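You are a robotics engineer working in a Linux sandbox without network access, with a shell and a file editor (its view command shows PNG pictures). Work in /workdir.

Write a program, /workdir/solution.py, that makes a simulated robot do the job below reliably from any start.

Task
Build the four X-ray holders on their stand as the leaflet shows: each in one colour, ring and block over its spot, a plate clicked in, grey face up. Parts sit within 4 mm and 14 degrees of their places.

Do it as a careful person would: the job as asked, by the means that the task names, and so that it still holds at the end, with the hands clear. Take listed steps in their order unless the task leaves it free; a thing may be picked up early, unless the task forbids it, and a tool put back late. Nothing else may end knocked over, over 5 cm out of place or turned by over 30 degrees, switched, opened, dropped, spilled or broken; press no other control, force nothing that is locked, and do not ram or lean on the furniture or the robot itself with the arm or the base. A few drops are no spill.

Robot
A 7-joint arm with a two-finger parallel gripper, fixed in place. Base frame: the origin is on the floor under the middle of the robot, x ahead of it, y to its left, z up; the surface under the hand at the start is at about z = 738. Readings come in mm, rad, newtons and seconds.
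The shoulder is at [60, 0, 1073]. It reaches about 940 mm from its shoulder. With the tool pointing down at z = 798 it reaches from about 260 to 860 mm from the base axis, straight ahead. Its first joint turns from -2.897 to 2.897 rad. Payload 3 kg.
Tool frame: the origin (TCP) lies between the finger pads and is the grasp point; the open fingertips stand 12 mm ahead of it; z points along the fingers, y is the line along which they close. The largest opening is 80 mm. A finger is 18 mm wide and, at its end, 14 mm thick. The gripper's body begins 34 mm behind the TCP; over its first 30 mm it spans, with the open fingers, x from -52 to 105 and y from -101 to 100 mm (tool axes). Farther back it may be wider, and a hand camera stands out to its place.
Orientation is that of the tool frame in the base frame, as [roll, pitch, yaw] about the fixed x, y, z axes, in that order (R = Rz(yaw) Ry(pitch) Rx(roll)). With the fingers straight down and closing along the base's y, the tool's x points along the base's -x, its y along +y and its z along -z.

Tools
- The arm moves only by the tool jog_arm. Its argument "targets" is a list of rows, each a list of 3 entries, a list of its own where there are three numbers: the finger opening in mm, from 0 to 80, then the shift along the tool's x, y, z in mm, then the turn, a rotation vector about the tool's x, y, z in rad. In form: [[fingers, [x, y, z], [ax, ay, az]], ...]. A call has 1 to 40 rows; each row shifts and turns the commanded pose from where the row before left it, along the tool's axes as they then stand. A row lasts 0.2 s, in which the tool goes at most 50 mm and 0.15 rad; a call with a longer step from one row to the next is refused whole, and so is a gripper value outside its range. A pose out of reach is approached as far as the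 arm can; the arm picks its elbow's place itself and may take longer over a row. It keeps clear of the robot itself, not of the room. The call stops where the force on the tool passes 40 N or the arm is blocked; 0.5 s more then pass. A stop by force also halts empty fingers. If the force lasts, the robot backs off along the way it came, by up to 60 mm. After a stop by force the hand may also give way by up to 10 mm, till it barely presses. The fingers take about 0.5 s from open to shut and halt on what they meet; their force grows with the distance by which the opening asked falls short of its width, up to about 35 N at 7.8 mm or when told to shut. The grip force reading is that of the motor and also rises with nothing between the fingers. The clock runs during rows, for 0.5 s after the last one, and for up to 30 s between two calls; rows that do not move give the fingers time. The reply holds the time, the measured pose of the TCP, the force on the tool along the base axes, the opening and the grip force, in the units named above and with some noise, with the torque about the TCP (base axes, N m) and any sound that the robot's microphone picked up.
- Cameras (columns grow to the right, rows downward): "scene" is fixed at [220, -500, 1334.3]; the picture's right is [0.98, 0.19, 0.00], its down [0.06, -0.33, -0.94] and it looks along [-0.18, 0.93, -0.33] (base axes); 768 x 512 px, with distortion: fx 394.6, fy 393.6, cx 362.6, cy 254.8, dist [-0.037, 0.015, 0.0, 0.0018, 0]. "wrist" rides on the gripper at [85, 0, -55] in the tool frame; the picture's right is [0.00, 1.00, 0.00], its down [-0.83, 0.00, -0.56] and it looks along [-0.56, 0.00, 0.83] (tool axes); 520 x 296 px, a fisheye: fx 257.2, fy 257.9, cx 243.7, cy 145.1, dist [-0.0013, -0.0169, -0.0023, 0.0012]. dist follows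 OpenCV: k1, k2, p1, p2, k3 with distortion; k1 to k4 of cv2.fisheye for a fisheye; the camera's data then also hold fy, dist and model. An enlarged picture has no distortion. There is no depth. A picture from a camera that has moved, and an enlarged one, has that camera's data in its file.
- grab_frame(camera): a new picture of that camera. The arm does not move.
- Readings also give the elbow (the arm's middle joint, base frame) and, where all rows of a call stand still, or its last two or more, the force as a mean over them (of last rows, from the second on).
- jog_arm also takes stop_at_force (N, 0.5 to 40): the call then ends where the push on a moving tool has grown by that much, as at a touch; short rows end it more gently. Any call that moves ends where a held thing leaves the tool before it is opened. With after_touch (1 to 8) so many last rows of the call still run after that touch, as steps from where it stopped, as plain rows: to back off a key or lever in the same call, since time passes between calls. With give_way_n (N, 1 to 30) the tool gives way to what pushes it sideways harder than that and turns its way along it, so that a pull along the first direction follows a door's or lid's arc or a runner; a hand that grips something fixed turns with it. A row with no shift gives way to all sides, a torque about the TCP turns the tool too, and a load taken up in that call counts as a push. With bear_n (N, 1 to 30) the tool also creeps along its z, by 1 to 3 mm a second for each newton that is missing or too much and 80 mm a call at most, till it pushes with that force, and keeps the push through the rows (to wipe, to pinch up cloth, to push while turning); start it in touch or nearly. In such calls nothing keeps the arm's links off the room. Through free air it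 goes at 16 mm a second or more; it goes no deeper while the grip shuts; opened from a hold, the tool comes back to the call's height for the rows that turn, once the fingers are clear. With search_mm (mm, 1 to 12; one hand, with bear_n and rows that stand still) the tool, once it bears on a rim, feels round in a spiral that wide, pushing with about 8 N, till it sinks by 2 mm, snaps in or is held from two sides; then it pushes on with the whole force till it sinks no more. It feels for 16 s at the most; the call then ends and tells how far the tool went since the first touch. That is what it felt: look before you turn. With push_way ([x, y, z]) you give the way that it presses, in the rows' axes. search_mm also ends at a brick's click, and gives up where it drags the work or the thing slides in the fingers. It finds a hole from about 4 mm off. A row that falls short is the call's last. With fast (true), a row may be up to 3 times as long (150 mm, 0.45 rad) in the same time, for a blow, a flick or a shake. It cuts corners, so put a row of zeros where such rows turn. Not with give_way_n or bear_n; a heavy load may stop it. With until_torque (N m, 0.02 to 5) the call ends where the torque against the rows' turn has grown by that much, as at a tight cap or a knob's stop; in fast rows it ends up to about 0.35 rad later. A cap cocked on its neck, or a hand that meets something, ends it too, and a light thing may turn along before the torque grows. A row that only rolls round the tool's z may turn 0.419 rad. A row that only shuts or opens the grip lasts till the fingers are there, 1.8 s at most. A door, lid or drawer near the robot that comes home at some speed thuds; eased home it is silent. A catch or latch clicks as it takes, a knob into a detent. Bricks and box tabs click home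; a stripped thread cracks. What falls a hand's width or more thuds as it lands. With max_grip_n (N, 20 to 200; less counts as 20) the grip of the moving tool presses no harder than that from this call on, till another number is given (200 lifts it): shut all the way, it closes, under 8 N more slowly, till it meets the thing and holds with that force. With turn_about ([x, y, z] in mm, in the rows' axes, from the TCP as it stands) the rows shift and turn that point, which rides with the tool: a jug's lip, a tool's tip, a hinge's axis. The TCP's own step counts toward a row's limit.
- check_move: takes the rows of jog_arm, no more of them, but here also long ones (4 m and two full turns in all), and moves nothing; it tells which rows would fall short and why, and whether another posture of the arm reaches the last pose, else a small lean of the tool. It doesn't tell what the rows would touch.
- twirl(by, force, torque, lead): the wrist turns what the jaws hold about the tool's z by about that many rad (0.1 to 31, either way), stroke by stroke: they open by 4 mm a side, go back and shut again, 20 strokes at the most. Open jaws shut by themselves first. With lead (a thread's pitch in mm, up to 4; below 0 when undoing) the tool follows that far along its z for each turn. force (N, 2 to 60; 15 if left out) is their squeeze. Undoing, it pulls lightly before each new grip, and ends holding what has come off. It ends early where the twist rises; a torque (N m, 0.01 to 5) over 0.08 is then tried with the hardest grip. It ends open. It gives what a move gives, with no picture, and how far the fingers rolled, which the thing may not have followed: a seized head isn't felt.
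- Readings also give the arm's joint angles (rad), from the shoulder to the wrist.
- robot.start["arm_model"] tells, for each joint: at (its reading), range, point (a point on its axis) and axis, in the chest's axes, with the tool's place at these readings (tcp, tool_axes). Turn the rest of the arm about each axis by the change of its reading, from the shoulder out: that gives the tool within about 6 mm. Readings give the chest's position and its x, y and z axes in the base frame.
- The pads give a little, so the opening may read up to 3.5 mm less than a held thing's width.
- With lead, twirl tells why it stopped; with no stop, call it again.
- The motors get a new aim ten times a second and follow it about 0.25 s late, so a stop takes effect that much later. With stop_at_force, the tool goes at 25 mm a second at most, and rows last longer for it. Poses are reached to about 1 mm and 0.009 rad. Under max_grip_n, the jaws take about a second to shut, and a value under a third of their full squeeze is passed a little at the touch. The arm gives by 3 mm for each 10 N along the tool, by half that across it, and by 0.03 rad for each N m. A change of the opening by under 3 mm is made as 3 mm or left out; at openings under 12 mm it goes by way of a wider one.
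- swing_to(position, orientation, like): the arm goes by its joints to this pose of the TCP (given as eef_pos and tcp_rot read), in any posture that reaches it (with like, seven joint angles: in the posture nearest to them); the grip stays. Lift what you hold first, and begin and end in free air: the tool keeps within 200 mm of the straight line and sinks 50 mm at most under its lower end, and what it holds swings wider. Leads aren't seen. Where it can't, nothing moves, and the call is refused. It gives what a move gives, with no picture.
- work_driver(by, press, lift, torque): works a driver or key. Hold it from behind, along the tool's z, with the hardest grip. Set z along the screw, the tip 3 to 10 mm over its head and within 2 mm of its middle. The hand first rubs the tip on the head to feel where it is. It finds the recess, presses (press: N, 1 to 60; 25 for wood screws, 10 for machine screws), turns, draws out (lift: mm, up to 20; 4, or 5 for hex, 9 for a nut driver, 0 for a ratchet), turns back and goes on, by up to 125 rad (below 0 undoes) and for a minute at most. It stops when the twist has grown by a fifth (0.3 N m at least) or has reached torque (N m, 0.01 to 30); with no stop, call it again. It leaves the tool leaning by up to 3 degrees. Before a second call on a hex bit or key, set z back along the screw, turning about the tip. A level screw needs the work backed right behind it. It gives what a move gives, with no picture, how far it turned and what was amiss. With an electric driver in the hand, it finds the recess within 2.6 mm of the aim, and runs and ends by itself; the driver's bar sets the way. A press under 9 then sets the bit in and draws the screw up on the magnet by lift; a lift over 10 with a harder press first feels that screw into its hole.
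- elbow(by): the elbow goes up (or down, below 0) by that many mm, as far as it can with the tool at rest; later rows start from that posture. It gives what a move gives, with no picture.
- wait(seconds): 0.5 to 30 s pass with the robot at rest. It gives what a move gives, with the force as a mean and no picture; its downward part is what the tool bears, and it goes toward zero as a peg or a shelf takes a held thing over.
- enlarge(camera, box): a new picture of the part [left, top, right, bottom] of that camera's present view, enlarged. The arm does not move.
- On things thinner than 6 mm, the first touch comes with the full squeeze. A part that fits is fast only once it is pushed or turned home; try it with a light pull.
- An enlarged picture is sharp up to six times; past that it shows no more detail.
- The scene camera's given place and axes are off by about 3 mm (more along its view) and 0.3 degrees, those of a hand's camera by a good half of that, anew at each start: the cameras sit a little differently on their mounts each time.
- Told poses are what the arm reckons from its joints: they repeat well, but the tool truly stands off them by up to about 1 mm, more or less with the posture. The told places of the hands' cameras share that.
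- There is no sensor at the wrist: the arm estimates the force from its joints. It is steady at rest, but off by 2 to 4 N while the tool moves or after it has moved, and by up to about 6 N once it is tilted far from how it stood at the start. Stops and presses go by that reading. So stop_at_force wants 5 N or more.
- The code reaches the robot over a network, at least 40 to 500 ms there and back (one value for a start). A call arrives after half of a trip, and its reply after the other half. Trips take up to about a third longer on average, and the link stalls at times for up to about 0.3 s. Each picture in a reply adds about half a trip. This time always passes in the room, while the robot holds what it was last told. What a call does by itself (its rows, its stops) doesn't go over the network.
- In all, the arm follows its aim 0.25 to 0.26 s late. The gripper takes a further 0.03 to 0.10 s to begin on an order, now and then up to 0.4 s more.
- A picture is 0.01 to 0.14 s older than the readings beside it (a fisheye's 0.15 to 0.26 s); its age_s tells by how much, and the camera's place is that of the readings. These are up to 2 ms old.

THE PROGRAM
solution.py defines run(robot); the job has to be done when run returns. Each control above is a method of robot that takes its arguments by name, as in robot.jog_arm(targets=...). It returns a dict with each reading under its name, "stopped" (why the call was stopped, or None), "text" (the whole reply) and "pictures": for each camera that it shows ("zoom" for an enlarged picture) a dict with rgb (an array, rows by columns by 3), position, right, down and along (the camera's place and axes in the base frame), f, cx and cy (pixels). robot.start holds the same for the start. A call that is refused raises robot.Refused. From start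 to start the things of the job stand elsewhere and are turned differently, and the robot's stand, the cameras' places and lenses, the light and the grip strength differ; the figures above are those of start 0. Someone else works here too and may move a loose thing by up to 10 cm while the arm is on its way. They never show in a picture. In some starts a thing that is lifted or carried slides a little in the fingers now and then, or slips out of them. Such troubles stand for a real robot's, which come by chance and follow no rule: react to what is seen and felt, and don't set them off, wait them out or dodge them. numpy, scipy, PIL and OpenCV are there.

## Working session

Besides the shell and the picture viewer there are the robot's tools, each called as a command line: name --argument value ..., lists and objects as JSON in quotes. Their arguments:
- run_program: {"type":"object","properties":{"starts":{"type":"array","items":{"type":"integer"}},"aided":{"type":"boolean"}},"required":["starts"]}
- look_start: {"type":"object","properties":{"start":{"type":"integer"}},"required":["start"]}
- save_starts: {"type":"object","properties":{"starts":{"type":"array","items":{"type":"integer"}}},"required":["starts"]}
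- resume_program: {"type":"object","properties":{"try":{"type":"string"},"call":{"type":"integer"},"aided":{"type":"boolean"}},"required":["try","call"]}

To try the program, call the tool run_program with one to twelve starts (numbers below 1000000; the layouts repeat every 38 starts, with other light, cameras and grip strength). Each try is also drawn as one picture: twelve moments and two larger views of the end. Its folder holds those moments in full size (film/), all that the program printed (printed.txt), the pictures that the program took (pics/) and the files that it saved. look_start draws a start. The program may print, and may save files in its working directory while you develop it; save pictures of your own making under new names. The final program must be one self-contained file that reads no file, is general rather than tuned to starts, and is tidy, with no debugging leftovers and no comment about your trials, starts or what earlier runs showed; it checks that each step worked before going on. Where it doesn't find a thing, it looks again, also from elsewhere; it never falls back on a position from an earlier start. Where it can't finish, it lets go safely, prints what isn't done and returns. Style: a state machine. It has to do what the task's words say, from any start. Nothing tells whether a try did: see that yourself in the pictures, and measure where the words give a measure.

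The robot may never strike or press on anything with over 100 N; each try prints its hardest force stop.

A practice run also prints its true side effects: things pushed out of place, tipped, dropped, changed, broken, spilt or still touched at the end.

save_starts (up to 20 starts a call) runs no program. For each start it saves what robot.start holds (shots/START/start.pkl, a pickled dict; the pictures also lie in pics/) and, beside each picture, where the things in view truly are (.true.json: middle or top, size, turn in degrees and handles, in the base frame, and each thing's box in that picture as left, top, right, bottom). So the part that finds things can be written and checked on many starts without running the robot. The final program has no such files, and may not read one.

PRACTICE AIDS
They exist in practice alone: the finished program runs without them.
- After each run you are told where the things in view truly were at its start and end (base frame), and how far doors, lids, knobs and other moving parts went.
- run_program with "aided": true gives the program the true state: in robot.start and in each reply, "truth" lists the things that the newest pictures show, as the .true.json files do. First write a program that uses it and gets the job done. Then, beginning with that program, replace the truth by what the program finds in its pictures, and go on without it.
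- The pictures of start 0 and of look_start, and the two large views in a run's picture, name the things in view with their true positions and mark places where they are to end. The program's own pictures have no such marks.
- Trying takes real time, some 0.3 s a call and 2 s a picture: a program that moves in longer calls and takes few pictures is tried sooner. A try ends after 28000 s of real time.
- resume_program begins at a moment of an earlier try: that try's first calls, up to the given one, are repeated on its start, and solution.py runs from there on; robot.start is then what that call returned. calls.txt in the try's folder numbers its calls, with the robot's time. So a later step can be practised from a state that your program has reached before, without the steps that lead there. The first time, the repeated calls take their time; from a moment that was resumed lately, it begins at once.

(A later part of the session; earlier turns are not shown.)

View /workdir/runs/044_start114/film.png

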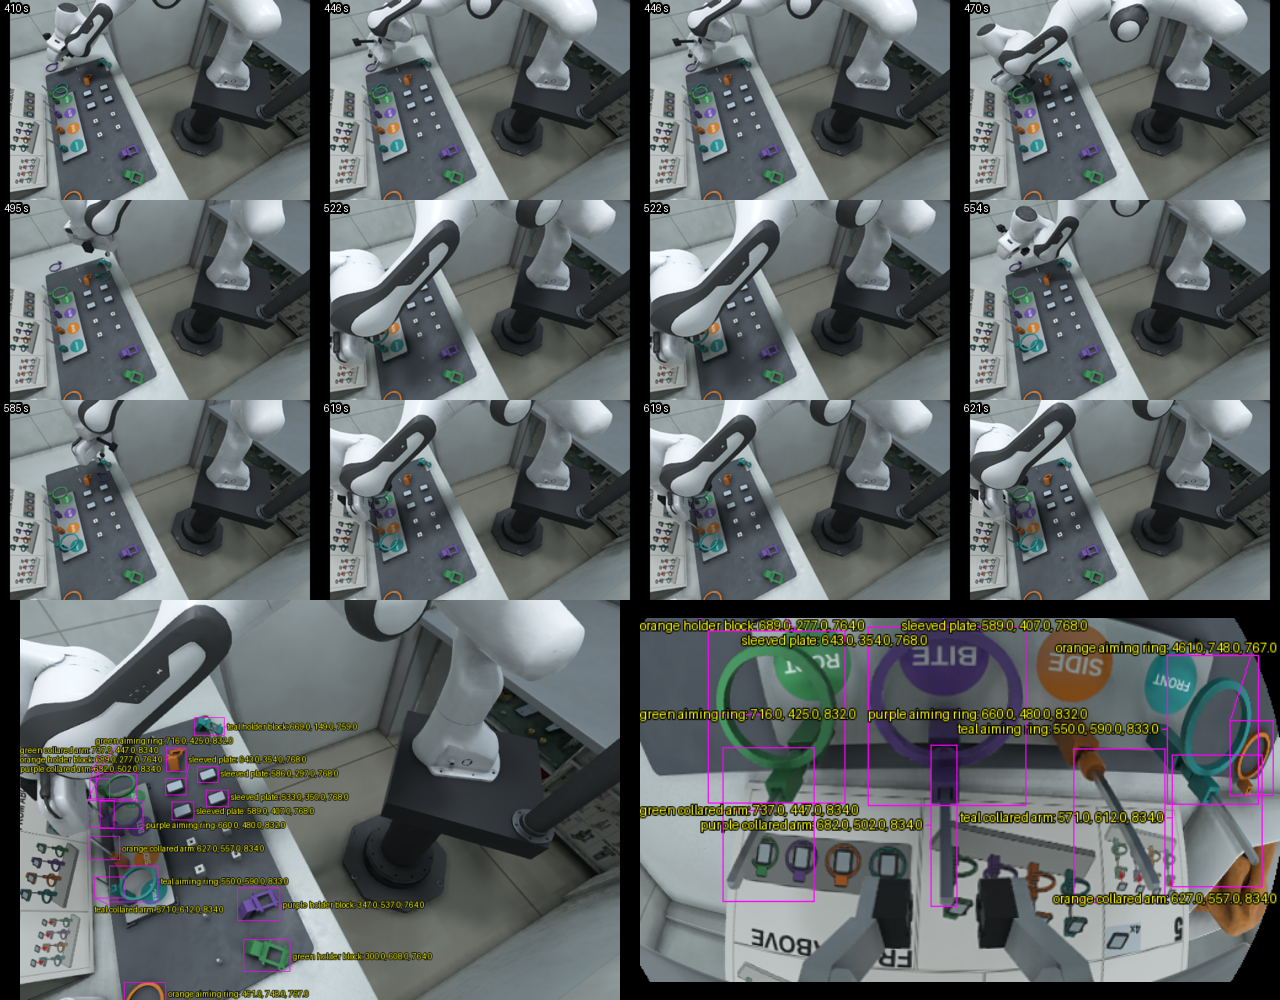

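```bash
cd /workdir && cat build.py && cat src/00_head.py src/10_geom.py src/20_model.py
```

```text
"""build.py [final] [stop=EXPR] [resume=RUN:CALL] [v=N] [script=FILE]"""
import sys,glob,pickle
a=dict((x.split('=',1)+[''])[:2] for x in sys.argv[1:])
s=''.join(open(f).read().rstrip('\n')+('\n\n' if f.endswith('00_head.py') else '\n\n\n') for f in sorted(glob.glob('/workdir/src/[0-7][0-9]_*.py'))).rstrip()+'\n'
if 'final' not in a:
    s+=open('/workdir/src/90_dev.py').read()
    if 'stop' in a: s+="OPT['stop']=lambda j,name: %s\n"%a['stop']
    if 'chaos' in a: s+="OPT['chaos']=dict(%s); OPT['seed']=%s\n"%(a['chaos'],a.get('seed',0))
    if 'v' in a: s+="OPT['verbose']=%s\n"%a['v']
    if 'resume' in a:
        run,n=a['resume'].split(':'); S=pickle.load(open(glob.glob(f'/workdir/runs/{run}*/log.pkl')[0],'rb'))['snaps']
        n,name,snap=[x for x in S if x[0]==int(n)][0]; print('resume',n,name)
        s+="OPT['resume']=%r; OPT['call']=%d\n"%((name,snap),n)
    if 'script' in a: s+=open(a['script']).read()+"\nOPT['script']=globals().get('script')\n"
open('/workdir/solution.py','w').write(s); compile(s,'s','exec'); print(s.count('\n'),'lines')
"""Builds the four X-ray holders on their stand: arms, then rings, then blocks, then plates.

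The hand camera finds each part by fitting its outline. Once the stand is found, all poses are in
the mat's frame: origin on the mat under the middle of the socket row, x along that row to the
right, y away from the robot, z up. Lengths are in mm.
"""

import enum
import functools
import itertools
from collections import namedtuple

import cv2
import numpy as np
from scipy.spatial import ConvexHull, cKDTree
from scipy.spatial.transform import Rotation

# ---------------------------------------------------------------- geometry

X, Y, Z = np.eye(3)
rad = np.radians
norm = np.linalg.norm


def unit(v):
    return v / (norm(v, axis=-1, keepdims=True) + 1e-12)


def shift(x=0.0, y=0.0, z=0.0):
    """Poses are 4 x 4 matrices, in mm."""
    T = np.eye(4)
    T[:3, 3] = x, y, z
    return T


def turn(vector):
    T = np.eye(4)
    T[:3, :3] = cv2.Rodrigues(np.array(vector, float))[0]
    return T


def inv(T):
    return np.linalg.inv(T)


def place(T, points):
    return np.asarray(points, float) @ T[:3, :3].T + T[:3, 3]


def rotvec(T):
    return Rotation.from_matrix(T[:3, :3]).as_rotvec()


def nudge(step):
    """The pose of a shift (first three numbers) and a turn (last three)."""
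    return shift(*step[:3]) @ turn(step[3:6])


def twist(T):
    return np.r_[T[:3, 3], rotvec(T)]


def about(point, T):
    """The motion T, taken about a point."""
    return shift(*point) @ T @ shift(*-np.asarray(point, float))


def apart(A, B, point=(0, 0, 0)):
    """How far two poses differ: mm at a point of the body, and degrees."""
    return norm(place(A, point) - place(B, point)), np.degrees(norm(rotvec(inv(A) @ B)))


def angle(a, b):
    """Degrees between unit vectors."""
    return np.degrees(np.arccos(np.clip(np.sum(a * b, -1), -1, 1)))


def between(A, B, s):
    return A @ nudge(twist(inv(A) @ B) * s)


def tip_onto(a, b):
    """The shortest turn that takes direction a to direction b."""
    axis = np.cross(a, b)
    if norm(axis) < 1e-9:
        axis = np.cross(a, X if abs(a[0]) < 0.9 else Y) * 1e-10
    return turn(axis / norm(axis) * np.arctan2(norm(axis), np.dot(a, b)))


def box(x0, x1, y0, y1, z0, z1):
    return np.array([(x, y, z) for x in (x0, x1) for y in (y0, y1) for z in (z0, z1)], float)


def lathe(profile, sides=24, at=(0, 0)):
    """The corners of a body turned about z; the profile lists (radius, z)."""
    a = (np.arange(sides) + 0.5) * 2 * np.pi / sides
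    return np.vstack([np.c_[at[0] + r * np.cos(a), at[1] + r * np.sin(a), z + 0 * a] for r, z in profile])


def slab(half_x, half_y, corner, z0, z1):
    """The corners of a flat box with rounded corners."""
    points = lathe([(corner, z0), (corner, z1)], 20)
    return points + np.sign(points) * [half_x - corner, half_y - corner, 0]


def hoop(inner, outer, height, centre_y, sides=36):
    points = lathe([(inner, 0), (outer, 0), (inner, height), (outer, height)], sides, (0, centre_y))
    points = points.reshape(4, sides, 3)
    return [np.vstack([points[:, k - 1], points[:, k]]) for k in range(sides)]


def skin(pieces, step):
    """Points on the faces of convex pieces, about a step apart."""
    points = list(pieces)
    for piece in pieces:
        for a, b, c in piece[ConvexHull(piece).simplices]:
            s, t = np.meshgrid(*(np.linspace(0, 1, int(1.5 * norm(e - a) / step) + 2) for e in (b, c)))
            inside = s + t <= 1
            points.append(a + np.outer(s[inside], b - a) + np.outer(t[inside], c - a))
    points = np.vstack(points)
    return points[np.unique((points / step).round(), axis=0, return_index=True)[1]]


def sphere(count):
    """Directions spread evenly all round."""
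    z = (np.arange(count) + 0.5) / count * 2 - 1
    a = np.arange(count) * np.pi * (3 - 5 ** 0.5)
    return np.c_[np.sqrt(1 - z * z) * np.cos(a), np.sqrt(1 - z * z) * np.sin(a), z]


class Shape:
    """A rigid body made of convex pieces, with points sampled along its edges."""

    def __init__(self, pieces, step=1.5, per_edge=1):
        self.pieces = pieces
        self.corners = np.vstack(pieces)
        self.middle = (self.corners.min(0) + self.corners.max(0)) / 2
        self.radius = norm(self.corners - self.middle, axis=1).max()
        planes, ends, shares, faces, first = [], [], [], [], 0
        for piece in pieces:
            hull = ConvexHull(piece)
            planes.append(np.unique(hull.equations.round(5), axis=0))
            for i, neighbours in enumerate(hull.neighbors):
                for k, j in enumerate(neighbours):
                    normals = hull.equations[[i, j], :3]
                    if j < i or normals[0] @ normals[1] > 0.9999:
                        continue
                    a, b = np.delete(hull.simplices[i], k)
                    count = max(per_edge, round(norm(piece[a] - piece[b]) / step))
                    ends += [(first + a, first + b)] * count
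                    shares += list((np.arange(count) + 0.5) / count)
                    faces += [normals] * count
            first += len(piece)
        self.planes = np.vstack(planes)
        self.starts = np.cumsum([0] + [len(p) for p in planes[:-1]])
        self.ends, self.shares, self.faces = np.array(ends), np.array(shares)[:, None], np.array(faces)
        a, b = self.corners[self.ends.T]
        self.points, self.tangents = a + (b - a) * self.shares, unit(b - a)

    def hit(self, eye, points):
        """Where the rays from the eye first meet the body: 1 is at the points, inf is nowhere."""
        slope = (points - eye) @ self.planes[:, :3].T + 1e-12
        at = -(self.planes[:, :3] @ eye + self.planes[:, 3]) / slope
        enter = np.maximum.reduceat(np.where(slope < 0, at, 0), self.starts, axis=1)
        leave = np.minimum.reduceat(np.where(slope > 0, at, np.inf), self.starts, axis=1)
        return np.where(enter < leave, enter, np.inf).min(1)

    def distance(self, points):
        """A lower bound of the points' distances from the body; below 0 inside it."""
        over = points @ self.planes[:, :3].T + self.planes[:, 3]
        return np.maximum.reduceat(over, self.starts, axis=1).min(1)

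    def outline(self, eye, margin=0.6):
        """The points of the outline as seen from the eye, and their outward directions."""
        sight = unit(self.points - eye)
        facing = np.einsum("nkj,nj->nk", self.faces, sight)
        on = facing[:, 0] * facing[:, 1] < 0
        points, out = self.points[on], unit(np.cross(self.tangents[on], sight[on]))
        out *= np.sign(np.einsum("nkj,nj->n", self.faces[on], out))[:, None]
        free = np.isinf(self.hit(eye, points + 0.03 * out))
        points, out = points[free], out[free]
        free = np.isinf(self.hit(eye, points + margin * out))
        return points[free], out[free]


def hidden(bodies, eye, points):
    """Which points the bodies, each a shape and its pose, hide from the eye."""
    behind, sight = np.zeros(len(points), bool), unit(points - eye)
    for shape, pose in bodies:
        near = norm(np.cross(sight, place(pose, shape.middle) - eye), axis=1) < shape.radius
        if near.any():
            behind[near] |= shape.hit(place(inv(pose), eye), place(inv(pose), points[near])) < 1
    return behind


# ---------------------------------------------------------------- the hand, the mat and the parts

def prism(profile, half_width):
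    """The corners of a body drawn along y; the profile lists (x, z)."""
    return np.array([(x, y, z) for x, z in profile for y in (-half_width, half_width)], float)


PAD_MIDDLE = 5.0
PAD_SPOTS = [(0, 6.5, 0), (0, 3, 2), (0, 9, 6), (0, 10.5, 14), (-7, 10, 18), (7, 10, 18), (-8, 11, 24), (8, 11, 24)]
FINGER = Shape([box(-9, 9, 0, 14.5, -6, 12),
                np.vstack([box(-9.5, 9.5, 8, 15, -7, -6), box(-11, 11, 12, 26, -34, -22)])], step=5)
PALM = Shape([prism([(-19, -34), (19, -34), (-22, -42), (22, -42), (-32, -115), (32, -115)], 103),
              box(-52, -28, -17, 17, -82, -46),
              prism([(78, -65), (97, -51), (111, -72), (92, -85)], 14),
              prism([(28, -90), (32, -101), (83, -66), (88, -77)], 6),
              box(-45, 45, -90, 45, -165, -108),
              lathe([(55, -270), (55, -160)], 8)], step=20)
FOREARM_BALLS = np.array([(0, 0), (45, 0), (82, 0), (65, -55), (0, -55), (55, -110), (0, -110), (40, -165), (0, -220)])
FOREARM_RADIUS = 58.0

BENCH_Z, REST_Z, STAND_Z, SOCKET_Z, ARM_TOP_Z = -10.0, 8.8, 14.0, 49.7, 139.0
COLLAR = 47.4 * Z
SOCKETS_X = (-117.0, -39.0, 39.0, 117.0)
SPOT_Y, SPOT_RADIUS = -41.0, 25.0
SOCKET = box(-7.9, 7.9, -7.9, 7.9, STAND_Z, SOCKET_Z)
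SPOT = lathe([(SPOT_RADIUS, STAND_Z - 0.05), (SPOT_RADIUS, STAND_Z)], 48, (0, SPOT_Y))
STATIONS = [Shape([SOCKET + x * X, SPOT + x * X], step=2.5) for x in SOCKETS_X]
ARM_CUPS = [np.array([x, y, 0.0]) for y in (-208, -133) for x in (-115, -50)]
PLATE_RESTS = [np.array([x, y, 0.0]) for y in (-213, -133) for x in (40, 115)]
PEGS = [np.array([x, -118, 0.0]) for x in (-285, -205, 205, 285)]
FIXTURES = Shape([box(-8, 8, -8, 8, 0, 22.5) + at for at in ARM_CUPS]
                 + [box(-10, 10, -15, 15, 0, REST_Z) + at for at in PLATE_RESTS]
                 + [box(-2, 2, -2, 2, 0, 28) + at for at in PEGS], step=20)
LEAFLET_ZONE = np.vstack([box(-205, 250, 62, 64, -10, -9), box(-205, 250, 208, 240, 262, 263)])
TUB_ZONE = box(-590, -238, 56, 200, -10, 95)
FIXED_POINTS = np.vstack([skin(FIXTURES.pieces, 3), skin([LEAFLET_ZONE, TUB_ZONE], 12)])
WALL_X = 570.0


def ground(points, margin=0.0):
    """The height of the bench, mat or stand under the points."""
    x, y = np.abs(points[..., 0]) - margin, points[..., 1]
    on_mat = (x < 337.5) & (np.abs(y + 113.5) - margin < 158.5)
    on_stand = (x < 155) & (np.abs(y + 28.5) - margin < 46)
    return np.where(on_stand, STAND_Z, np.where(on_mat, 0.0, BENCH_Z))


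Grip = namedtuple("Grip", "point closing width cost leans", defaults=[None])
Grasp = namedtuple("Grasp", "tool width cost final")
Fallen = namedtuple("Fallen", "tilt looks twins")


class Kind:
    """One kind of part.

    pieces, weight_at, folds: its convex pieces, its centre of gravity and its symmetry about z.
    looks: the shapes seen in pictures, each with its colour (None for the holder's own).
    fallen: beyond how many degrees of tilt it has other looks, those looks, and the poses that then look alike.
    stores: the fixed places that are made to hold it.
    seat, play: its place over the socket's foot, and how loosely it sits there.
    slack: how far a guess of its pose may be off, along and about its axes.
    lead, release, funnel: how high over the seat it enters and is let go, and how far off it may enter.
    grips: where the pads can hold it. Those to mount it by list the least, best and most degrees
        by which the hand may lean toward the robot.
    push: the tool's pose and opening for pressing it home with the fingertips.
    bottoms, back: it is easiest to take with these directions down (the best first) and away from the robot.
    """

    def __init__(self, name, pieces, looks, seat, play, fallen=Fallen(180, [], []), stores=(),
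                 slack=(6, 6, 6, 0.3, 0.3, 0.3), weight_at=(0, 0, 0), folds=1, lead=0, release=0, funnel=1.5,
                 grips=(), push=None, bottoms=(-Z,), back=Y):
        self.name, self.looks, self.fallen, self.stores = name, looks, fallen, [shift(*at) for at in stores]
        self.seat, self.play, self.slack, self.weight_at = shift(*seat), play, slack, weight_at
        self.lead, self.release, self.funnel = lead, release, funnel
        self.grips, self.push, self.bottoms, self.back = grips, push, bottoms, back
        self.solid = Shape(pieces, step=6)
        self.fine, self.coarse = skin(pieces, 1.4), skin(pieces, 3)
        self.symmetries = [turn(Z * 2 * np.pi * k / folds) for k in range(folds)]
        self.downs, self.landings, self.margins, self.rests = find_rests(self.solid.corners - weight_at)

    def has_fallen(self, pose):
        return angle(pose[:3, 2], Z) > self.fallen.tilt

    def grasps(self):
        """The tool poses, in the part's axes, at which the pads hold it and nothing else touches it."""
        grasps = []
        for grip, side, (x, z, cost) in itertools.product(self.grips, (1, -1), PAD_SPOTS):
            axes, top = shift(*grip.point), Y if grip.closing[2] else Z
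            axes[:3, :3] = np.c_[side * np.cross(grip.closing, top), -side * grip.closing, -top]
            for lean in range(-180, 180, 6 if grip.leans else 12):
                tool = axes @ turn(-Y * rad(lean)) @ shift(-x, 0, -z)
                points = place(inv(tool), self.coarse)
                room = min(finger_room(points, grip.width + gap) for gap in (2, 14))
                if room > 0.7 and PALM.distance(points).min() > 4:
                    final = bool(grip.leans) and side == 1 and grip.leans[0] <= lean <= grip.leans[2]
                    off = 0.3 * abs(lean - grip.leans[1]) if final else 0
                    grasps.append(Grasp(tool, grip.width, grip.cost + cost + off, final))
        return grasps


def find_rests(corners):
    """How a body settles: directions that may point down, where each ends, by how many degrees, and the usual ends."""
    hull = ConvexHull(corners)
    corners, planes = corners[hull.vertices], np.unique(hull.equations.round(5), axis=0)
    feet = -planes[:, :3] * planes[:, 3:]
    faces = unit(feet[(feet @ planes[:, :3].T + planes[:, 3]).max(1) < 1e-3])
    rolled = downs = np.vstack([sphere(1500), faces])
    for _ in range(500):
        foot = corners[(rolled @ corners.T).argmax(1)]
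        rolled = unit(rolled - 0.001 * foot)
    ends = (rolled @ faces.T).argmax(1)
    margins = np.degrees(np.arccos(np.where(faces[ends] @ faces[ends].T < 0.7, downs @ downs.T, -1).max(1)))
    usual, counts = np.unique(ends[:1500], return_counts=True)
    return downs, faces[ends], margins, list(faces[usual[counts > 50]])


def finger_room(points, opening):
    """The distance of points (in tool axes) from the fingers."""
    return FINGER.distance(np.c_[points[:, 0], np.abs(points[:, 1]) - opening / 2, points[:, 2]]).min(initial=99)


def socket_kind():
    return Kind("socket", [SOCKET, SPOT], [(Shape([SOCKET, SPOT]), None)], seat=(0, 0, 0),
                play=(1.5, 1.5, 0.2, 0.001, 0.001, 0.005), weight_at=(0, 0, 20))


def fingertips_at(point, lean=0):
    """The tool's pose with its fingertips on a point, or their near edge if it leans toward the robot."""
    return shift(*point) @ turn(Z * np.pi / 2) @ turn(Y * rad(180 - lean)) @ shift(-9 if lean else 0, 0, -12)


def arm_kind():
    collar = lathe([(4.3, 40.9), (5.7, 41.5), (6.35, 43), (6.35, 51.8), (5.7, 53.3), (4.3, 53.9)])
    shaft = np.vstack([box(-1.9, 1.9, -1.9, 1.9, 0, 123), box(-1, 1, -1, 1, 124, 125)])
    looks = [(Shape([collar], step=0.7, per_edge=2), None), (Shape([shaft], step=2.5, per_edge=6), "metal")]
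    grips = [Grip((0, 0, z), X, 4, (109 - z) / 4, (-20, 18, 96)) for z in (109, 94, 80, 68)]
    grips.append(Grip((0, 0, 47.5), X, 13, 5))
    return Kind("arm", [collar, shaft], looks, seat=(0, 0, STAND_Z), play=(0.5, 0.5, 0.3, 0.012, 0.012, 0.002),
                fallen=Fallen(20, [looks[0], (looks[1][0], "lit metal")], [about(COLLAR, turn(Y * np.pi))]),
                stores=ARM_CUPS + [(x, 0, STAND_Z) for x in SOCKETS_X],
                slack=(3, 3, 3, 0.12, 0.12, 0.002), weight_at=(0, 0, 60), folds=4, lead=SOCKET_Z - STAND_Z,
                funnel=3, grips=grips, push=(fingertips_at((4, 0, 125)), 0), bottoms=[Y], back=-Z)


def ring_kind():
    pieces = hoop(26.15, 31.05, 6, -36) + [box(-5.9, 5.9, -6, 6, 0, 18)]
    grips = [Grip((0, 1.5, 13.5), X, 12, 0, (-12, 15, 36)), Grip((0, 3.5, 9), X, 12, 4), Grip((0, 0, 13.5), Y, 12, 2)]
    for a in rad(np.arange(-240, 61, 30)):
        way = np.array([np.cos(a), np.sin(a), 0])
        grips.append(Grip(27.8 * way + [0, -36, 3], way, 6.5, 1))
    looks = [(Shape(pieces, step=2), None)]
    return Kind("ring", pieces, looks, seat=(0, 0, 67), play=(1, 1, 1, 0.05, 0.05, 0.1),
                fallen=Fallen(90, looks, [about((0, -36, 3), turn(Y * np.pi))]),
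                weight_at=(0, -25, 4.7), lead=ARM_TOP_Z - 67, release=27, grips=grips,
                push=(fingertips_at((0, 1, 18), 42), 6))


def block_kind():
    low, top = 30.35, 33.0
    pieces = [box(-10.95, 10.95, -5.9, 5.9, 0, top), box(-10.95, 10.95, -12.5, -5, low, top),
              box(-15, 15, -22.9, -11.5, low, top), box(-15, 15, -60.5, -49.1, low, top)]
    for s in (-1, 1):
        pieces.append(box(10 * s, 15 * s, -50, -22, low, top))
        pieces.append(np.array([(x, -36 + s * y, top + z) for x in (-9.05, 9.05)
                                for y, z in ((24.5, 0), (24.5, 4.8), (23.2, 4.8), (21.9, 2.8), (21.9, 0))]))
        for y in (-51.5, -20.5):
            pieces.append(box(14 * s, 19.45 * s, y - 2.4, y + 2.4, low, top))
            pieces.append(box(17.1 * s, 19.45 * s, y - 2.4, y + 2.4, top, top + 3))
    grips = [Grip((0, 1, 21), X, 22, 0, (-30, 6, 24)), Grip((0, 0, 7), X, 22, 2), Grip((0, 1, 26), X, 22, 8),
             Grip((0, -36, 31.7), X, 30, 6)]
    for s in (-1, 1):
        grips += [Grip((5 * s, 0, 7), Y, 12, 2), Grip((5 * s, 0, 16), Y, 12, 2),
                  Grip((5 * s, 0, top / 2), Z, top, 2), Grip((12.5 * s, -36, 31.7), Z, top - low, 8)]
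    return Kind("block", pieces, [(Shape(pieces), None)], seat=(0, 0, 116.8), play=(1, 1, 0.3, 0.03, 0.03, 0.05),
                weight_at=(0, -10.5, 21), lead=ARM_TOP_Z - 116.8, grips=grips, push=(fingertips_at((0, 0, top)), 0),
                bottoms=[unit(np.array([0, -0.49, -0.87])), Y])


def plate_kind():
    sleeve = slab(16.5, 21.5, 5, -1.5, 1.5)
    looks = [(Shape([slab(12.1, 17.1, 3.2, 1.5, 1.55)], step=0.7), "light")]
    grips = [Grip((0, 0, 0), X, 33, 0, (-6, 0, 18)), Grip((0, -12, 0), X, 33, 2), Grip((0, 12, 0), X, 33, 2),
             Grip((0, 0, 0), Y, 43, 3)]
    return Kind("plate", [sleeve], looks, seat=(0, -36, 151.4), play=(2, 2, 2, 0.1, 0.1, 0.1),
                fallen=Fallen(90, [(Shape([sleeve], step=0.7), "dark")], []),
                stores=[rest + 10.4 * Z for rest in PLATE_RESTS], slack=(6, 6, 6, 0.1, 0.1, 0.3), folds=2, lead=5,
                funnel=0.7, grips=grips, push=(fingertips_at((0, 0, 1.5)), 0))


STATION = socket_kind()
ARM, RING, BLOCK, PLATE = STEPS = arm_kind(), ring_kind(), block_kind(), plate_kind()


class Part:
    """A part of the set, the part that it is mounted on, and what is known of it now."""

    def __init__(self, kind, colour, base=None, pose=None):
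        self.kind, self.colour, self.base, self.pose = kind, colour, base, pose
        self.done = base is None
        self.latched = kind is not PLATE
        self.tries = self.misses = self.presses = 0
        self.shoved_from = []

    def __str__(self):
        return f"the {self.colour} holder's {self.kind.name}"

    def looks(self, pose):
        looks = self.kind.fallen.looks if self.kind.has_fallen(pose) else self.kind.looks
        return [(shape, own or self.colour) for shape, own in looks]

    def seat(self):
        return self.base.pose @ inv(self.base.kind.seat) @ self.kind.seat

    def middle(self):
        return place(self.pose, self.kind.solid.middle)

    def is_stored(self, pose):
        """Whether a pose is in or just over a place that is made to hold it."""
        offsets = [(pose - store)[:3, 3] for store in self.kind.stores + ([self.seat()] if self.base.done else [])]
        return pose[2, 2] > 0.99 and any(norm(off[:2]) < 4 and -4 < off[2] < self.kind.lead for off in offsets)

    def is_in_line(self):
        """Whether it stands in or straight over its seat, turned the right way."""
        off = inv(self.seat()) @ self.pose
        degrees = min(apart(self.seat(), self.pose @ symmetry)[1] for symmetry in self.kind.symmetries)
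        return norm(off[:2, 3]) < 2.2 and off[2, 3] < self.kind.lead and degrees < 9

    def is_home(self):
        return self.is_in_line() and abs(self.pose[2, 3] - self.seat()[2, 3]) < (1.4 if self.kind is PLATE else 2.2)


def holder(colour, pose):
    """The socket at that pose and the four parts that are built up on it."""
    socket = Part(STATION, colour, pose=pose)
    arm = Part(ARM, colour, socket)
    block = Part(BLOCK, colour, arm)
    return [socket, arm, Part(RING, colour, arm), block, Part(PLATE, colour, block)]
```

```bash
cd /workdir && cat src/30_vision.py src/32_fit.py
```

```text
# ---------------------------------------------------------------- pictures

HUES = {"teal": (180, 26), "orange": (26, 26), "purple": (272, 28), "green": (128, 27)}
MOUNT = np.array([[0, -0.8268, -0.5625, 84.2], [1, 0, 0, 0], [0, -0.5625, 0.8268, -55], [0, 0, 0, 1]])
CAMERA_SLOPE = angle(MOUNT[:3, 2], Z)


def sample(image, uv):
    """The image at pixel places of any shape; 0 outside it."""
    flat = np.asarray(uv, np.float32).reshape(-1, 2)
    grid = np.vstack([flat, np.zeros((1000 - len(flat) % 1000, 2), np.float32)]).reshape(-1, 1000, 2)
    values = cv2.remap(image, grid, None, cv2.INTER_LINEAR).reshape(-1, *image.shape[2:])
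    return values[:len(flat)].reshape(*np.shape(uv)[:-1], *image.shape[2:])


class Lens:
    """Maps between the hand camera's own axes and its pixels."""

    def __init__(self, data):
        self.focal = np.array([data["f"], data.get("fy", data["f"])], float)
        self.centre = np.array([data["cx"], data["cy"]], float)
        self.size = np.array(data["rgb"].shape[1::-1])
        self.bend = np.r_[np.array(data["dist"])[::-1], 1] if data.get("model") == "fisheye" else None

    def pixels(self, points):
        xy, depth = points[..., :2], points[..., 2:]
        if self.bend is None:
            return xy / np.maximum(depth, 1e-3) * self.focal + self.centre
        off = norm(xy, axis=-1, keepdims=True) + 1e-9
        ray = np.arctan2(off, depth)
        return xy / off * ray * np.polyval(self.bend, np.minimum(ray, 1.5) ** 2) * self.focal + self.centre

    def rays(self, uv):
        xy = (np.asarray(uv, float) - self.centre) / self.focal
        if self.bend is not None:
            ray = bent = norm(xy, axis=-1, keepdims=True) + 1e-9
            for _ in range(5):
                ray = bent / np.polyval(self.bend, ray ** 2)
            xy = xy / bent * np.tan(np.minimum(ray, 1.5))
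        return unit(np.concatenate([xy, np.ones_like(xy[..., :1])], -1))

    def shows(self, uv, border=0):
        return ((uv >= border) & (uv <= self.size - 1 - border)).all(-1)


class Picture:
    """A picture of the hand camera, with the pose of the tool when it was taken."""

    def __init__(self, data, frame, mount, white):
        self.lens = Lens(data)
        told = shift(*data["position"])
        told[:3, :3] = Rotation.from_matrix(np.c_[data["right"], data["down"], data["along"]]).as_matrix()
        self.tool = frame @ told @ inv(MOUNT)
        self.set_mount(mount)
        self.rgb = cv2.GaussianBlur(data["rgb"].astype(np.float32), (0, 0), 0.8) / np.float32(white)
        self.fingers, self.hiders = [], []
        self.maps = {}

    def set_mount(self, mount):
        self.pose = self.tool @ mount
        self.eye = self.pose[:3, 3]

    def pixels(self, points):
        return self.lens.pixels((np.asarray(points, float) - self.eye) @ self.pose[:3, :3])

    def rays(self, uv):
        return self.lens.rays(uv) @ self.pose[:3, :3].T

    def at_height(self, uv, z):
        rays = self.rays(uv)
        return self.eye + rays * (z - self.eye[2]) / np.minimum(rays[..., 2:], -1e-3)

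    def likeness(self, colour):
        """For each pixel, how much it looks like that colour, from 0 to 1."""
        if colour not in self.maps:
            hue, saturation, value = cv2.split(cv2.cvtColor(self.rgb, cv2.COLOR_RGB2HSV))
            strength = saturation * value / (value + 15)
            if colour in HUES:
                middle, width = HUES[colour]
                off = np.abs((hue - middle + 180) % 360 - 180)
                like = np.clip((width - off) / 10 + 0.5, 0, 1) * np.clip((strength - 0.15) / 0.16, 0, 1)
            else:
                like = np.clip((0.36 - strength) / 0.12, 0, 1)
            self.maps[colour] = like
        return self.maps[colour]


class Edges:
    """Where the outline of a body at a guessed pose really lies in a picture.

    A "light" face doesn't show edge-on. Of "lit metal" only the upper side shows, and its width is known less well.
    """

    def __init__(self, picture, shape, colour, pose, reach, hiders):
        self.picture, self.colour = picture, colour
        eye, leeway = (place(pose, shape.middle) + 15 * Z, 1.7) if colour == "lit metal" else (picture.eye, 1)
        points, out = shape.outline(place(inv(pose), eye))
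        world, beside = place(pose, points), place(pose, points + 0.5 * out)
        seen = picture.lens.shows(picture.pixels(world), 4)
        seen &= colour != "light" or angle(unit(eye - pose[:3, 3]), pose[:3, 2]) < 78
        seen &= ~hidden(hiders, picture.eye, np.vstack([world, beside])).reshape(2, -1).any(0)
        self.points, world, beside = points[seen], world[seen], beside[seen]
        uv = picture.pixels(world)
        along = picture.pixels(world + np.cross(unit(world - eye), beside - world)) - uv
        across = picture.pixels(beside) - uv
        self.normals = unit(along[:, ::-1] * [1, -1])
        self.normals *= np.sign((self.normals * across).sum(1, keepdims=True))
        self.scale = 2 * leeway * np.median(norm(across, axis=1)) if len(uv) else 1.0
        self.uv, self.found = self.search(uv, colour, int(np.clip(reach * self.scale, 3, 60)))

    def search(self, uv, colour, reach):
        steps = np.arange(-reach - 3, reach + 4)
        lines = uv[:, None] + steps[:, None] * self.normals[:, None]
        side = (self.normals[:, ::-1] * [1, -1])[:, None]
        rgb = sum(sample(self.picture.rgb, lines + k * side) for k in (-1.5, 0, 1.5)) / 3
        like = sample(self.picture.likeness(colour), lines)
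        slope = norm(rgb[:, 2:] - rgb[:, :-2], axis=2)
        before, here, after = slope[:, 1:-3], slope[:, 2:-2], slope[:, 3:-1]
        inner, outer, light = like[:, :-6], like[:, 6:], rgb.mean(2) + 10
        if colour in HUES:
            score = np.clip(inner - 0.7 * outer, 0, 1) * here / (here + 6)
        elif colour == "light":
            score = inner * np.clip(1.6 - 2 * light[:, 6:] / light[:, :-6], 0, 1) * here / (here + 10)
        elif colour == "dark":
            score = inner * np.clip(7.7 - 8 * light[:, :-6] / light[:, 6:], 0, 1) * here / (here + 4)
        else:
            score = (here - 3) / (here + 8)
        inside = self.picture.lens.shows(lines)
        score = score * (here >= before) * (here > after) * inside[:, :-6] * inside[:, 6:]
        best = (score / (1 + 2 * (steps[3:-3] / reach) ** 2)).argmax(1)
        a, b, c, score = (v[np.arange(len(uv)), best] for v in (before, here, after, score))
        offset = best - reach + np.clip(0.5 * (a - c) / (a - 2 * b + c - 1e-6), -0.5, 0.5)
        return uv + offset[:, None] * self.normals, np.where(score > 0.16, score, 0)

    def errors(self, pose, camera_step=None):
        """The distances in mm from the outline at that pose to the edges."""
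        camera = self.picture.pose if camera_step is None else self.picture.pose @ camera_step
        uv = self.picture.lens.pixels(place(inv(camera) @ pose, self.points))
        return ((uv - self.uv) * self.normals).sum(1) / self.scale


def solve(errors, weights, spread, offset, width):
    """A robust least-squares step. The unknowns stand at offset from a guess that is good to spread."""
    size = np.minimum(spread, 1) * 1e-3
    base = errors(0 * size)
    slopes = np.stack([(errors(step) - base) / step.sum() for step in np.diag(size)], 1)
    step = 0 * size
    for _ in range(5):
        w = weights / (1 + ((base + slopes @ step) / width) ** 2) ** 2 / (0.3 + width) ** 2
        step = -np.linalg.solve(slopes.T * w @ slopes + np.diag(spread ** -2.0),
                                slopes.T * w @ base + offset * spread ** -2.0)
    return step


Fit = namedtuple("Fit", "pose share length")
NO_FIT = Fit(None, 0, np.inf)
NARROW, WIDE = (3.5, 2.5, 1.5, 1, 0.7, 0.5), (7, 5, 3.5, 2.5, 1.5, 1, 0.7)
WIDEST = (20, 14, 10) + WIDE
POSTURE_ERROR = (2.5, 2.5, 2, 0.005, 0.005, 0.005)
POSSIBLE, LIKELY, SURE = 0.5, 0.62, 0.85


def merit(found):
    """The length of outline that was matched, less what was not."""
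    return found.length * (2.5 * found.share - 1.5)


def trace(pictures, looks, pose, reach):
    return [Edges(picture, shape, colour, pose, reach,
                  picture.hiders + [(other, pose) for other, _ in looks if other is not shape])
            for picture in pictures for shape, colour in looks]


def trust(edges):
    return np.concatenate([0.2 * e.found * min(1, e.scale / 3) ** 2 for e in edges])


def judge(edges, pose):
    """How much of the outline in view lies on an edge, with each colour counting alike."""
    good = {}
    for e in edges:
        good.setdefault(e.colour, []).extend((e.found > 0) & (np.abs(e.errors(pose)) < 0.4 + 0.7 / e.scale))
    return Fit(pose, np.mean([sum(on) / max(len(on), 20) for on in good.values()]), sum(map(len, good.values())))


def fit(pictures, looks, pose, spread, reaches=WIDE, frame=None):
    """Fits a body's outline to the pictures. Its pose may be off by spread along and about frame's axes."""
    frame = pose @ shift(*looks[0][0].middle) if frame is None else frame
    within, offset = inv(frame) @ pose, np.zeros(6)

    def errors(step):
        moved = frame @ nudge(offset + step) @ within
        return np.concatenate([e.errors(moved) for e in edges])

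    for reach in reaches:
        edges = trace(pictures, looks, pose, reach)
        offset += solve(errors, trust(edges), np.array(spread, float), offset, reach / 2)
        pose = frame @ nudge(offset) @ within
    return judge(edges, pose)


def fit_mount(pictures, looks):
    """Fits the level stand, near the origin, and the camera's true place on the hand to pictures from all sides."""
    spread, offset = np.array([20, 20, 20, 0.001, 0.001, 0.1, 5, 5, 8, 0.01, 0.01, 0.01]), np.zeros(12)

    def errors(step):
        stand, camera = nudge((offset + step)[:6]), inv(nudge(offset[6:])) @ nudge((offset + step)[6:])
        return np.concatenate([e.errors(stand, camera) for e in edges])

    for reach in WIDEST:
        edges = trace(pictures, looks, nudge(offset[:6]), reach)
        offset += solve(errors, trust(edges), spread, offset, reach / 2)
        for picture in pictures:
            picture.set_mount(MOUNT @ nudge(offset[6:]))
    return judge(edges, nudge(offset[:6])), MOUNT @ nudge(offset[6:])


# ---------------------------------------------------------------- searching the pictures

def plane_grid(frame, half, cell):
    """A square grid of points in the frame's x-y plane."""
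    x, y = np.meshgrid(*[np.arange(-round(half / cell), round(half / cell) + 1) * cell] * 2)
    return place(frame, np.stack([x, y, 0 * x], -1))


def guess_stand(picture, height):
    """The stand's pose and its colours from left to right, by the row of four spots."""
    cell = 4.0
    grid = plane_grid(shift(*picture.at_height(picture.lens.centre, height)), 500, cell)
    off = norm(plane_grid(np.eye(4), 36, cell), axis=-1)
    spot, round_it = off < SPOT_RADIUS - 3, (off > SPOT_RADIUS + 4) & (off < 37)
    kernel = np.float32(spot / spot.sum() - round_it / round_it.sum())
    maps = {c: cv2.filter2D(sample(picture.likeness(c), picture.pixels(grid)), -1, kernel) for c in HUES}
    peaks = []
    for score in maps.values():
        rows, columns = np.nonzero((score > 0.3) & (score >= cv2.dilate(score, np.ones((9, 9)))))
        peaks += list(grid[rows, columns])
    best, guess = 1.6, None
    for (a, b), (i, j) in itertools.product(itertools.permutations(peaks, 2), itertools.combinations(SOCKETS_X, 2)):
        if abs(norm(b - a) / (j - i) - 1) > 0.15 or np.cross(b - a, a)[2] < 0:
            continue
        spots = np.array([a + (b - a) * (x - i) / (j - i) for x in SOCKETS_X])
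        scores = {c: sample(score, (spots - grid[0, 0])[:, :2] / cell) for c, score in maps.items()}
        for colours in itertools.permutations(HUES):
            total = sum(scores[c][k] for k, c in enumerate(colours))
            if total > best:
                middle = picture.eye + (spots.mean(0) - picture.eye) * (j - i) / norm(b - a)
                pose = shift(*middle) @ tip_onto(X, unit(b - a)) @ shift(0, -SPOT_Y, -STAND_Z)
                best, guess = total, (pose, colours)
    return guess


def cover(picture, bodies):
    """The pixels that the bodies take up."""
    mask = np.zeros(picture.rgb.shape[:2], np.uint8)
    for shape, pose in bodies:
        for piece in shape.pieces:
            uv = picture.pixels(place(pose, piece))
            if np.abs(uv).max() < 1e4:
                cv2.fillConvexPoly(mask, cv2.convexHull(uv.round().astype(np.int32)), 1)
    return cv2.dilate(mask, np.ones((5, 5), np.uint8)) > 0


def on_bench(points):
    """Whether points lie over the open part of the bench."""
    x, y, z = np.moveaxis(points, -1, 0)
    behind = ((np.abs(x - 22) < 215) & (y > 75 + 0.5 * z)) | ((x < -250) & (y > 80))
    return (np.abs(x) < WALL_X) & (y > -345) & (y < 340) & ~behind


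def blobs(picture, others, colour, areas):
    """The middles of the patches of a colour that no known body explains, at the height that other pictures tell."""
    mask, *masks = (np.uint8((p.likeness(colour) > 0.5) & ~cover(p, p.hiders)) for p in [picture] + others)
    count, labels = cv2.connectedComponents(cv2.dilate(mask, np.ones((5, 5), np.uint8)))
    sizes, heights = np.bincount(labels[mask > 0], minlength=count), np.arange(BENCH_Z, 180, 2)
    for label in np.argsort(-sizes)[:8]:
        if sizes[label] <= 20:
            return
        pixels = np.argwhere((labels == label) & (mask > 0))[:, ::-1]
        uv = pixels.mean(0)
        lying = ground(picture.at_height(uv, 7)) + 7
        layers = picture.at_height(pixels[::1 + len(pixels) // 200], heights[:, None, None])
        scores = sum(sample(m, p.pixels(layers)).mean(1) for p, m in zip(others, masks))
        scores = scores - np.abs(heights - lying) / 2000
        raised = [heights[scores.argmax()]] if scores.max() > 0.3 and heights[scores.argmax()] > lying + 4 else []
        for height in raised + [lying]:
            point, rays = picture.at_height(uv, height), picture.rays([uv, uv + [1, 0], uv + [0, 1]])
            area = sizes[label] * norm(np.cross(*(rays[1:] - rays[0]))) * norm(point - picture.eye) ** 2
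            if on_bench(point) and areas[0] < area < areas[1]:
                yield point


def guess_by_shape(picture, part, point):
    """The poses near a point in which a ring or block best fills the patch of its colour."""
    cell, kind = 2.0, part.kind
    facing = shift(*point) @ tip_onto(Z, unit(point - picture.eye))
    half = round((kind.solid.radius + 4) / cell)
    grid = plane_grid(facing, half * cell + 40, cell)
    worth = np.where(cover(picture, picture.hiders), 0, 2 * picture.likeness(part.colour) - 1).astype(np.float32)
    seen = sample(worth, picture.pixels(grid))
    downs = [(down, 1.1) for down in kind.rests + [-Z]] + [(down, 1.0) for down in sphere(70)]
    guesses = []
    for down, favour in downs:
        lying = tip_onto(down, -Z) @ shift(*-kind.solid.middle)
        for yaw in rad(np.arange(0, 360, 15)):
            pose = turn(Z * yaw) @ lying
            columns, rows = ((place(pose, kind.fine) @ facing[:3, :2]) / cell + half).round().astype(int).T
            shadow = np.zeros((2 * half + 1,) * 2, np.float32)
            shadow[rows, columns] = 1
            shadow *= cv2.blur(shadow, (3, 3)) ** 3
            _, score, _, (column, row) = cv2.minMaxLoc(cv2.matchTemplate(seen, shadow, cv2.TM_CCORR))
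            guesses.append((score * favour, shift(*grid[row + half, column + half]) @ pose))
    guesses.sort(key=lambda guess: -guess[0])
    chosen = []
    for score, pose in guesses[:80]:
        if score > max(25, 0.7 * guesses[0][0]) and all(apart(pose, other)[1] > 24 for other in chosen):
            chosen.append(pose)
    return chosen[:8]


def guess_lying_arm(pictures, collar):
    """The poses of an arm with its collar at that point, by the straight edges of its shaft."""
    slopes, yaws = (a.ravel() for a in np.meshgrid(rad(np.arange(3, 80, 7)), rad(np.arange(0, 360, 1.5))))
    ways = np.c_[np.cos(yaws) * np.cos(slopes), np.sin(yaws) * np.cos(slopes), np.sin(slopes)]
    shafts = collar + ways[:, None] * np.r_[-45:-9:3, 12:46:3][:, None]
    scores = -0.01 * slopes - (shafts[:, 0, 2] < ground(shafts[:, 0]) - 4)
    for picture in pictures:
        across = unit(np.cross(ways, collar - picture.eye))[:, None]
        left, a, b, right = (np.log(sample(picture.rgb, picture.pixels(shafts + k * across)).mean(-1) + 10)
                             for k in (-4, -1, 1, 4))
        contrast = np.maximum(*(np.minimum(np.abs(inner - left), np.abs(inner - right)) for inner in (a, b)))
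        scores = scores + np.minimum(contrast, 0.15).mean(1)
    chosen = []
    for way in ways[np.argsort(-scores)[:150]]:
        if all(8 < angle(way, other) < 172 for other in chosen):
            chosen.append(way)
    return [square_up(shift(*collar) @ tip_onto(Z, way) @ shift(*-COLLAR)) for way in chosen[:6]]


def square_up(pose):
    """An arm's pose rolled so that its sides are upright, as the fingers will take them."""
    pose = pose.copy()
    pose[:3, 0] = unit(np.cross(Z, pose[:3, 2]))
    pose[:3, 1] = np.cross(pose[:3, 2], pose[:3, 0])
    return pose


def guess_plates(picture, known):
    """Yields the possible poses for each four-cornered patch that may be a plate's light face or dark back."""
    light, patches = picture.rgb.mean(2), []
    for level, side in itertools.product(np.geomspace(10, 220, 36), (1, -1)):
        mask = np.uint8((side * (light - level) > 0) & ~known)
        for contour in cv2.findContours(mask, cv2.RETR_LIST, cv2.CHAIN_APPROX_NONE)[0]:
            if -1e5 < cv2.contourArea(contour, oriented=True) < -120 and picture.lens.shows(contour, 1).all():
                patches.append(square_patch(picture.rays(contour[:, 0])) + (side,))
    taken = []
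    for misfit, facing, stretch, side in sorted(patches, key=lambda patch: patch[0] - 0.05 * patch[3]):
        if misfit > 0.12 or any(angle(facing[:3, 2], other) < 2.5 for other in taken):
            continue
        poses = []
        for axes, lean in itertools.product((stretch, stretch[:, ::-1] * [1, -1]), (1, -1)):
            axes = axes / ((11.9, 16.9) if side > 0 else (16.3, 21.3))
            _, (scale, least), (_, slant) = np.linalg.svd(axes)
            x, y = np.vstack([axes / scale, lean * np.sqrt(1 - (least / scale) ** 2) * slant]).T * [[1], [-side]]
            pose = shift(z=1 / scale)
            pose[:3, :3] = np.c_[x, y, np.cross(x, y)]
            pose = shift(*picture.eye) @ facing @ pose
            if on_bench(pose[:3, 3]) and -60 < pose[2, 3] < 190:
                level = about(pose[:3, 3], tip_onto(pose[:3, 2], side * Z)) @ pose
                poses += [pose, grounded(picture, PLATE, pose)]
                poses += [grounded(picture, PLATE, level, height) for height in (0, REST_Z)]
        if poses:
            taken.append(facing[:3, 2])
            yield poses


def square_patch(rays):
    """For the rays to a patch's outline: how unlike a slanted square it is, axes that face it, and its half sides."""
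    facing = tip_onto(Z, unit(rays.mean(0)))
    flat = rays @ facing[:3, :2] / (rays @ facing[:3, 2:3])
    moments = cv2.moments(np.float32(1000 * flat))
    area, x, y, xx, xy, yy = (moments[name] for name in ("m00", "m10", "m01", "mu20", "mu11", "mu02"))
    middle = np.array([x, y]) / area / 1000
    stretch = np.linalg.cholesky(np.array([[xx, xy], [xy, yy]]) * 3 / area) / 1000
    square = (flat - middle) @ inv(stretch).T
    askew = turn(Z * np.angle(-np.mean((square @ [1, 1j]) ** 4)) / 4)[:2, :2]
    misfit = np.abs(np.abs(square @ askew).max(1) - 1).mean() * 2
    return misfit, facing @ tip_onto(Z, unit(np.r_[middle, 1])), stretch @ askew


def grounded(picture, kind, pose, height=0):
    """The pose, slid along the line of sight till the part is at that height over the ground."""
    sight = unit(place(pose, kind.solid.middle) - picture.eye)
    for _ in range(2):
        points = place(pose, kind.solid.corners)
        pose = shift(*sight * (points[:, 2] - ground(points) - height).min() / max(-sight[2], 0.2)) @ pose
    return pose


def ranged(pictures, eye, part, pose):
    """The pose, slid along the line of sight from the eye to where the pictures show the part's colour."""
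    shape, colour = part.looks(pose)[0]
    if colour not in HUES:
        return pose
    steps = np.outer(np.arange(-180, 31, 3), unit(place(pose, shape.middle) - eye))
    points = place(pose, shape.points[::3]) + steps[:, None]
    scores = sum(sample(picture.likeness(colour), picture.pixels(points)).mean(1) for picture in pictures)
    return shift(*steps[(scores - norm(steps, axis=1) / 1000).argmax()]) @ pose


def guesses(picture, others, part):
    """Yields a list of likely poses for each place where the picture seems to show a loose part."""
    kind = part.kind
    if kind is ARM:
        for point in blobs(picture, others, part.colour, (50, 330)):
            yield guess_lying_arm([picture] + others, point)
    elif kind is PLATE:
        yield from guess_plates(picture, cover(picture, [body for body in picture.hiders if body[0] is kind.solid]))
    else:
        for point in blobs(picture, others, part.colour, (250, 6000)):
            poses = guess_by_shape(picture, part, point)
            yield poses if point[2] > ground(point) + 30 else [grounded(picture, kind, pose) for pose in poses]


def fit_loose(pictures, part, pose):
    twins = [pose @ twin for twin in part.kind.fallen.twins if part.kind.has_fallen(pose)]
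    return max((fit(pictures, part.looks(pose), start, part.kind.slack) for start in [pose] + twins), key=merit)


def fit_near(pictures, part, pose, spread, frame):
    """Fits a part whose pose is known to that spread. If it doesn't match, the arm's own error is allowed for."""
    near = fit(pictures, part.looks(pose), pose, spread, NARROW, frame)
    if near.share > SURE:
        return near
    far = fit(pictures, part.looks(pose), pose, np.hypot(spread, POSTURE_ERROR), (5,) + NARROW, frame)
    return far if far.share > max(near.share + 0.1, LIKELY) else near


def fit_seated(pictures, part):
    return fit_near(pictures, part, part.seat(), part.kind.play, part.seat())


def fit_again(pictures, part, pose):
    """Refines a pose that has been measured before. An arm's thin outline may change it less."""
    spread = np.array([0.6, 0.6, 0.3, 0.008, 0.008, 0.008]) * (1 if part.kind is ARM else 2)
    return fit_near(pictures, part, pose, spread, shift(*place(pose, part.kind.looks[0][0].middle)))


def finds(pictures, part):
    """Yields fits of a loose part to all the pictures: at its usual places, then where one of them seems to show it."""
    solid = part.kind.solid
    taken = [pose for shape, pose in pictures[0].hiders if shape is solid]
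    for pose in part.kind.stores + ([part.seat()] if part.base.done else []):
        in_view = any(picture.lens.shows(picture.pixels(place(pose, solid.middle)), 30) for picture in pictures)
        if in_view and all(apart(pose, other, solid.middle)[0] > 25 for other in taken):
            yield fit_loose(pictures, part, pose)
    for picture in pictures:
        others = [other for other in pictures if other is not picture]
        for poses in guesses(picture, others, part):
            fits = sorted((fit_loose([picture], part, pose) for pose in poses), key=merit, reverse=True)
            for k, seen in enumerate(fits):
                if seen.share > POSSIBLE and all(sum(apart(seen.pose, other.pose)) > 12 for other in fits[:k]):
                    yield fit_loose(pictures, part, ranged(others, picture.eye, part, seen.pose))


def best_of(fits, enough):
    """The best of the fits, of which no more are made once one matches well enough."""
    best = NO_FIT
    for found in fits:
        best = max(best, found, key=merit)
        if best.share > enough:
            break
    return best
```

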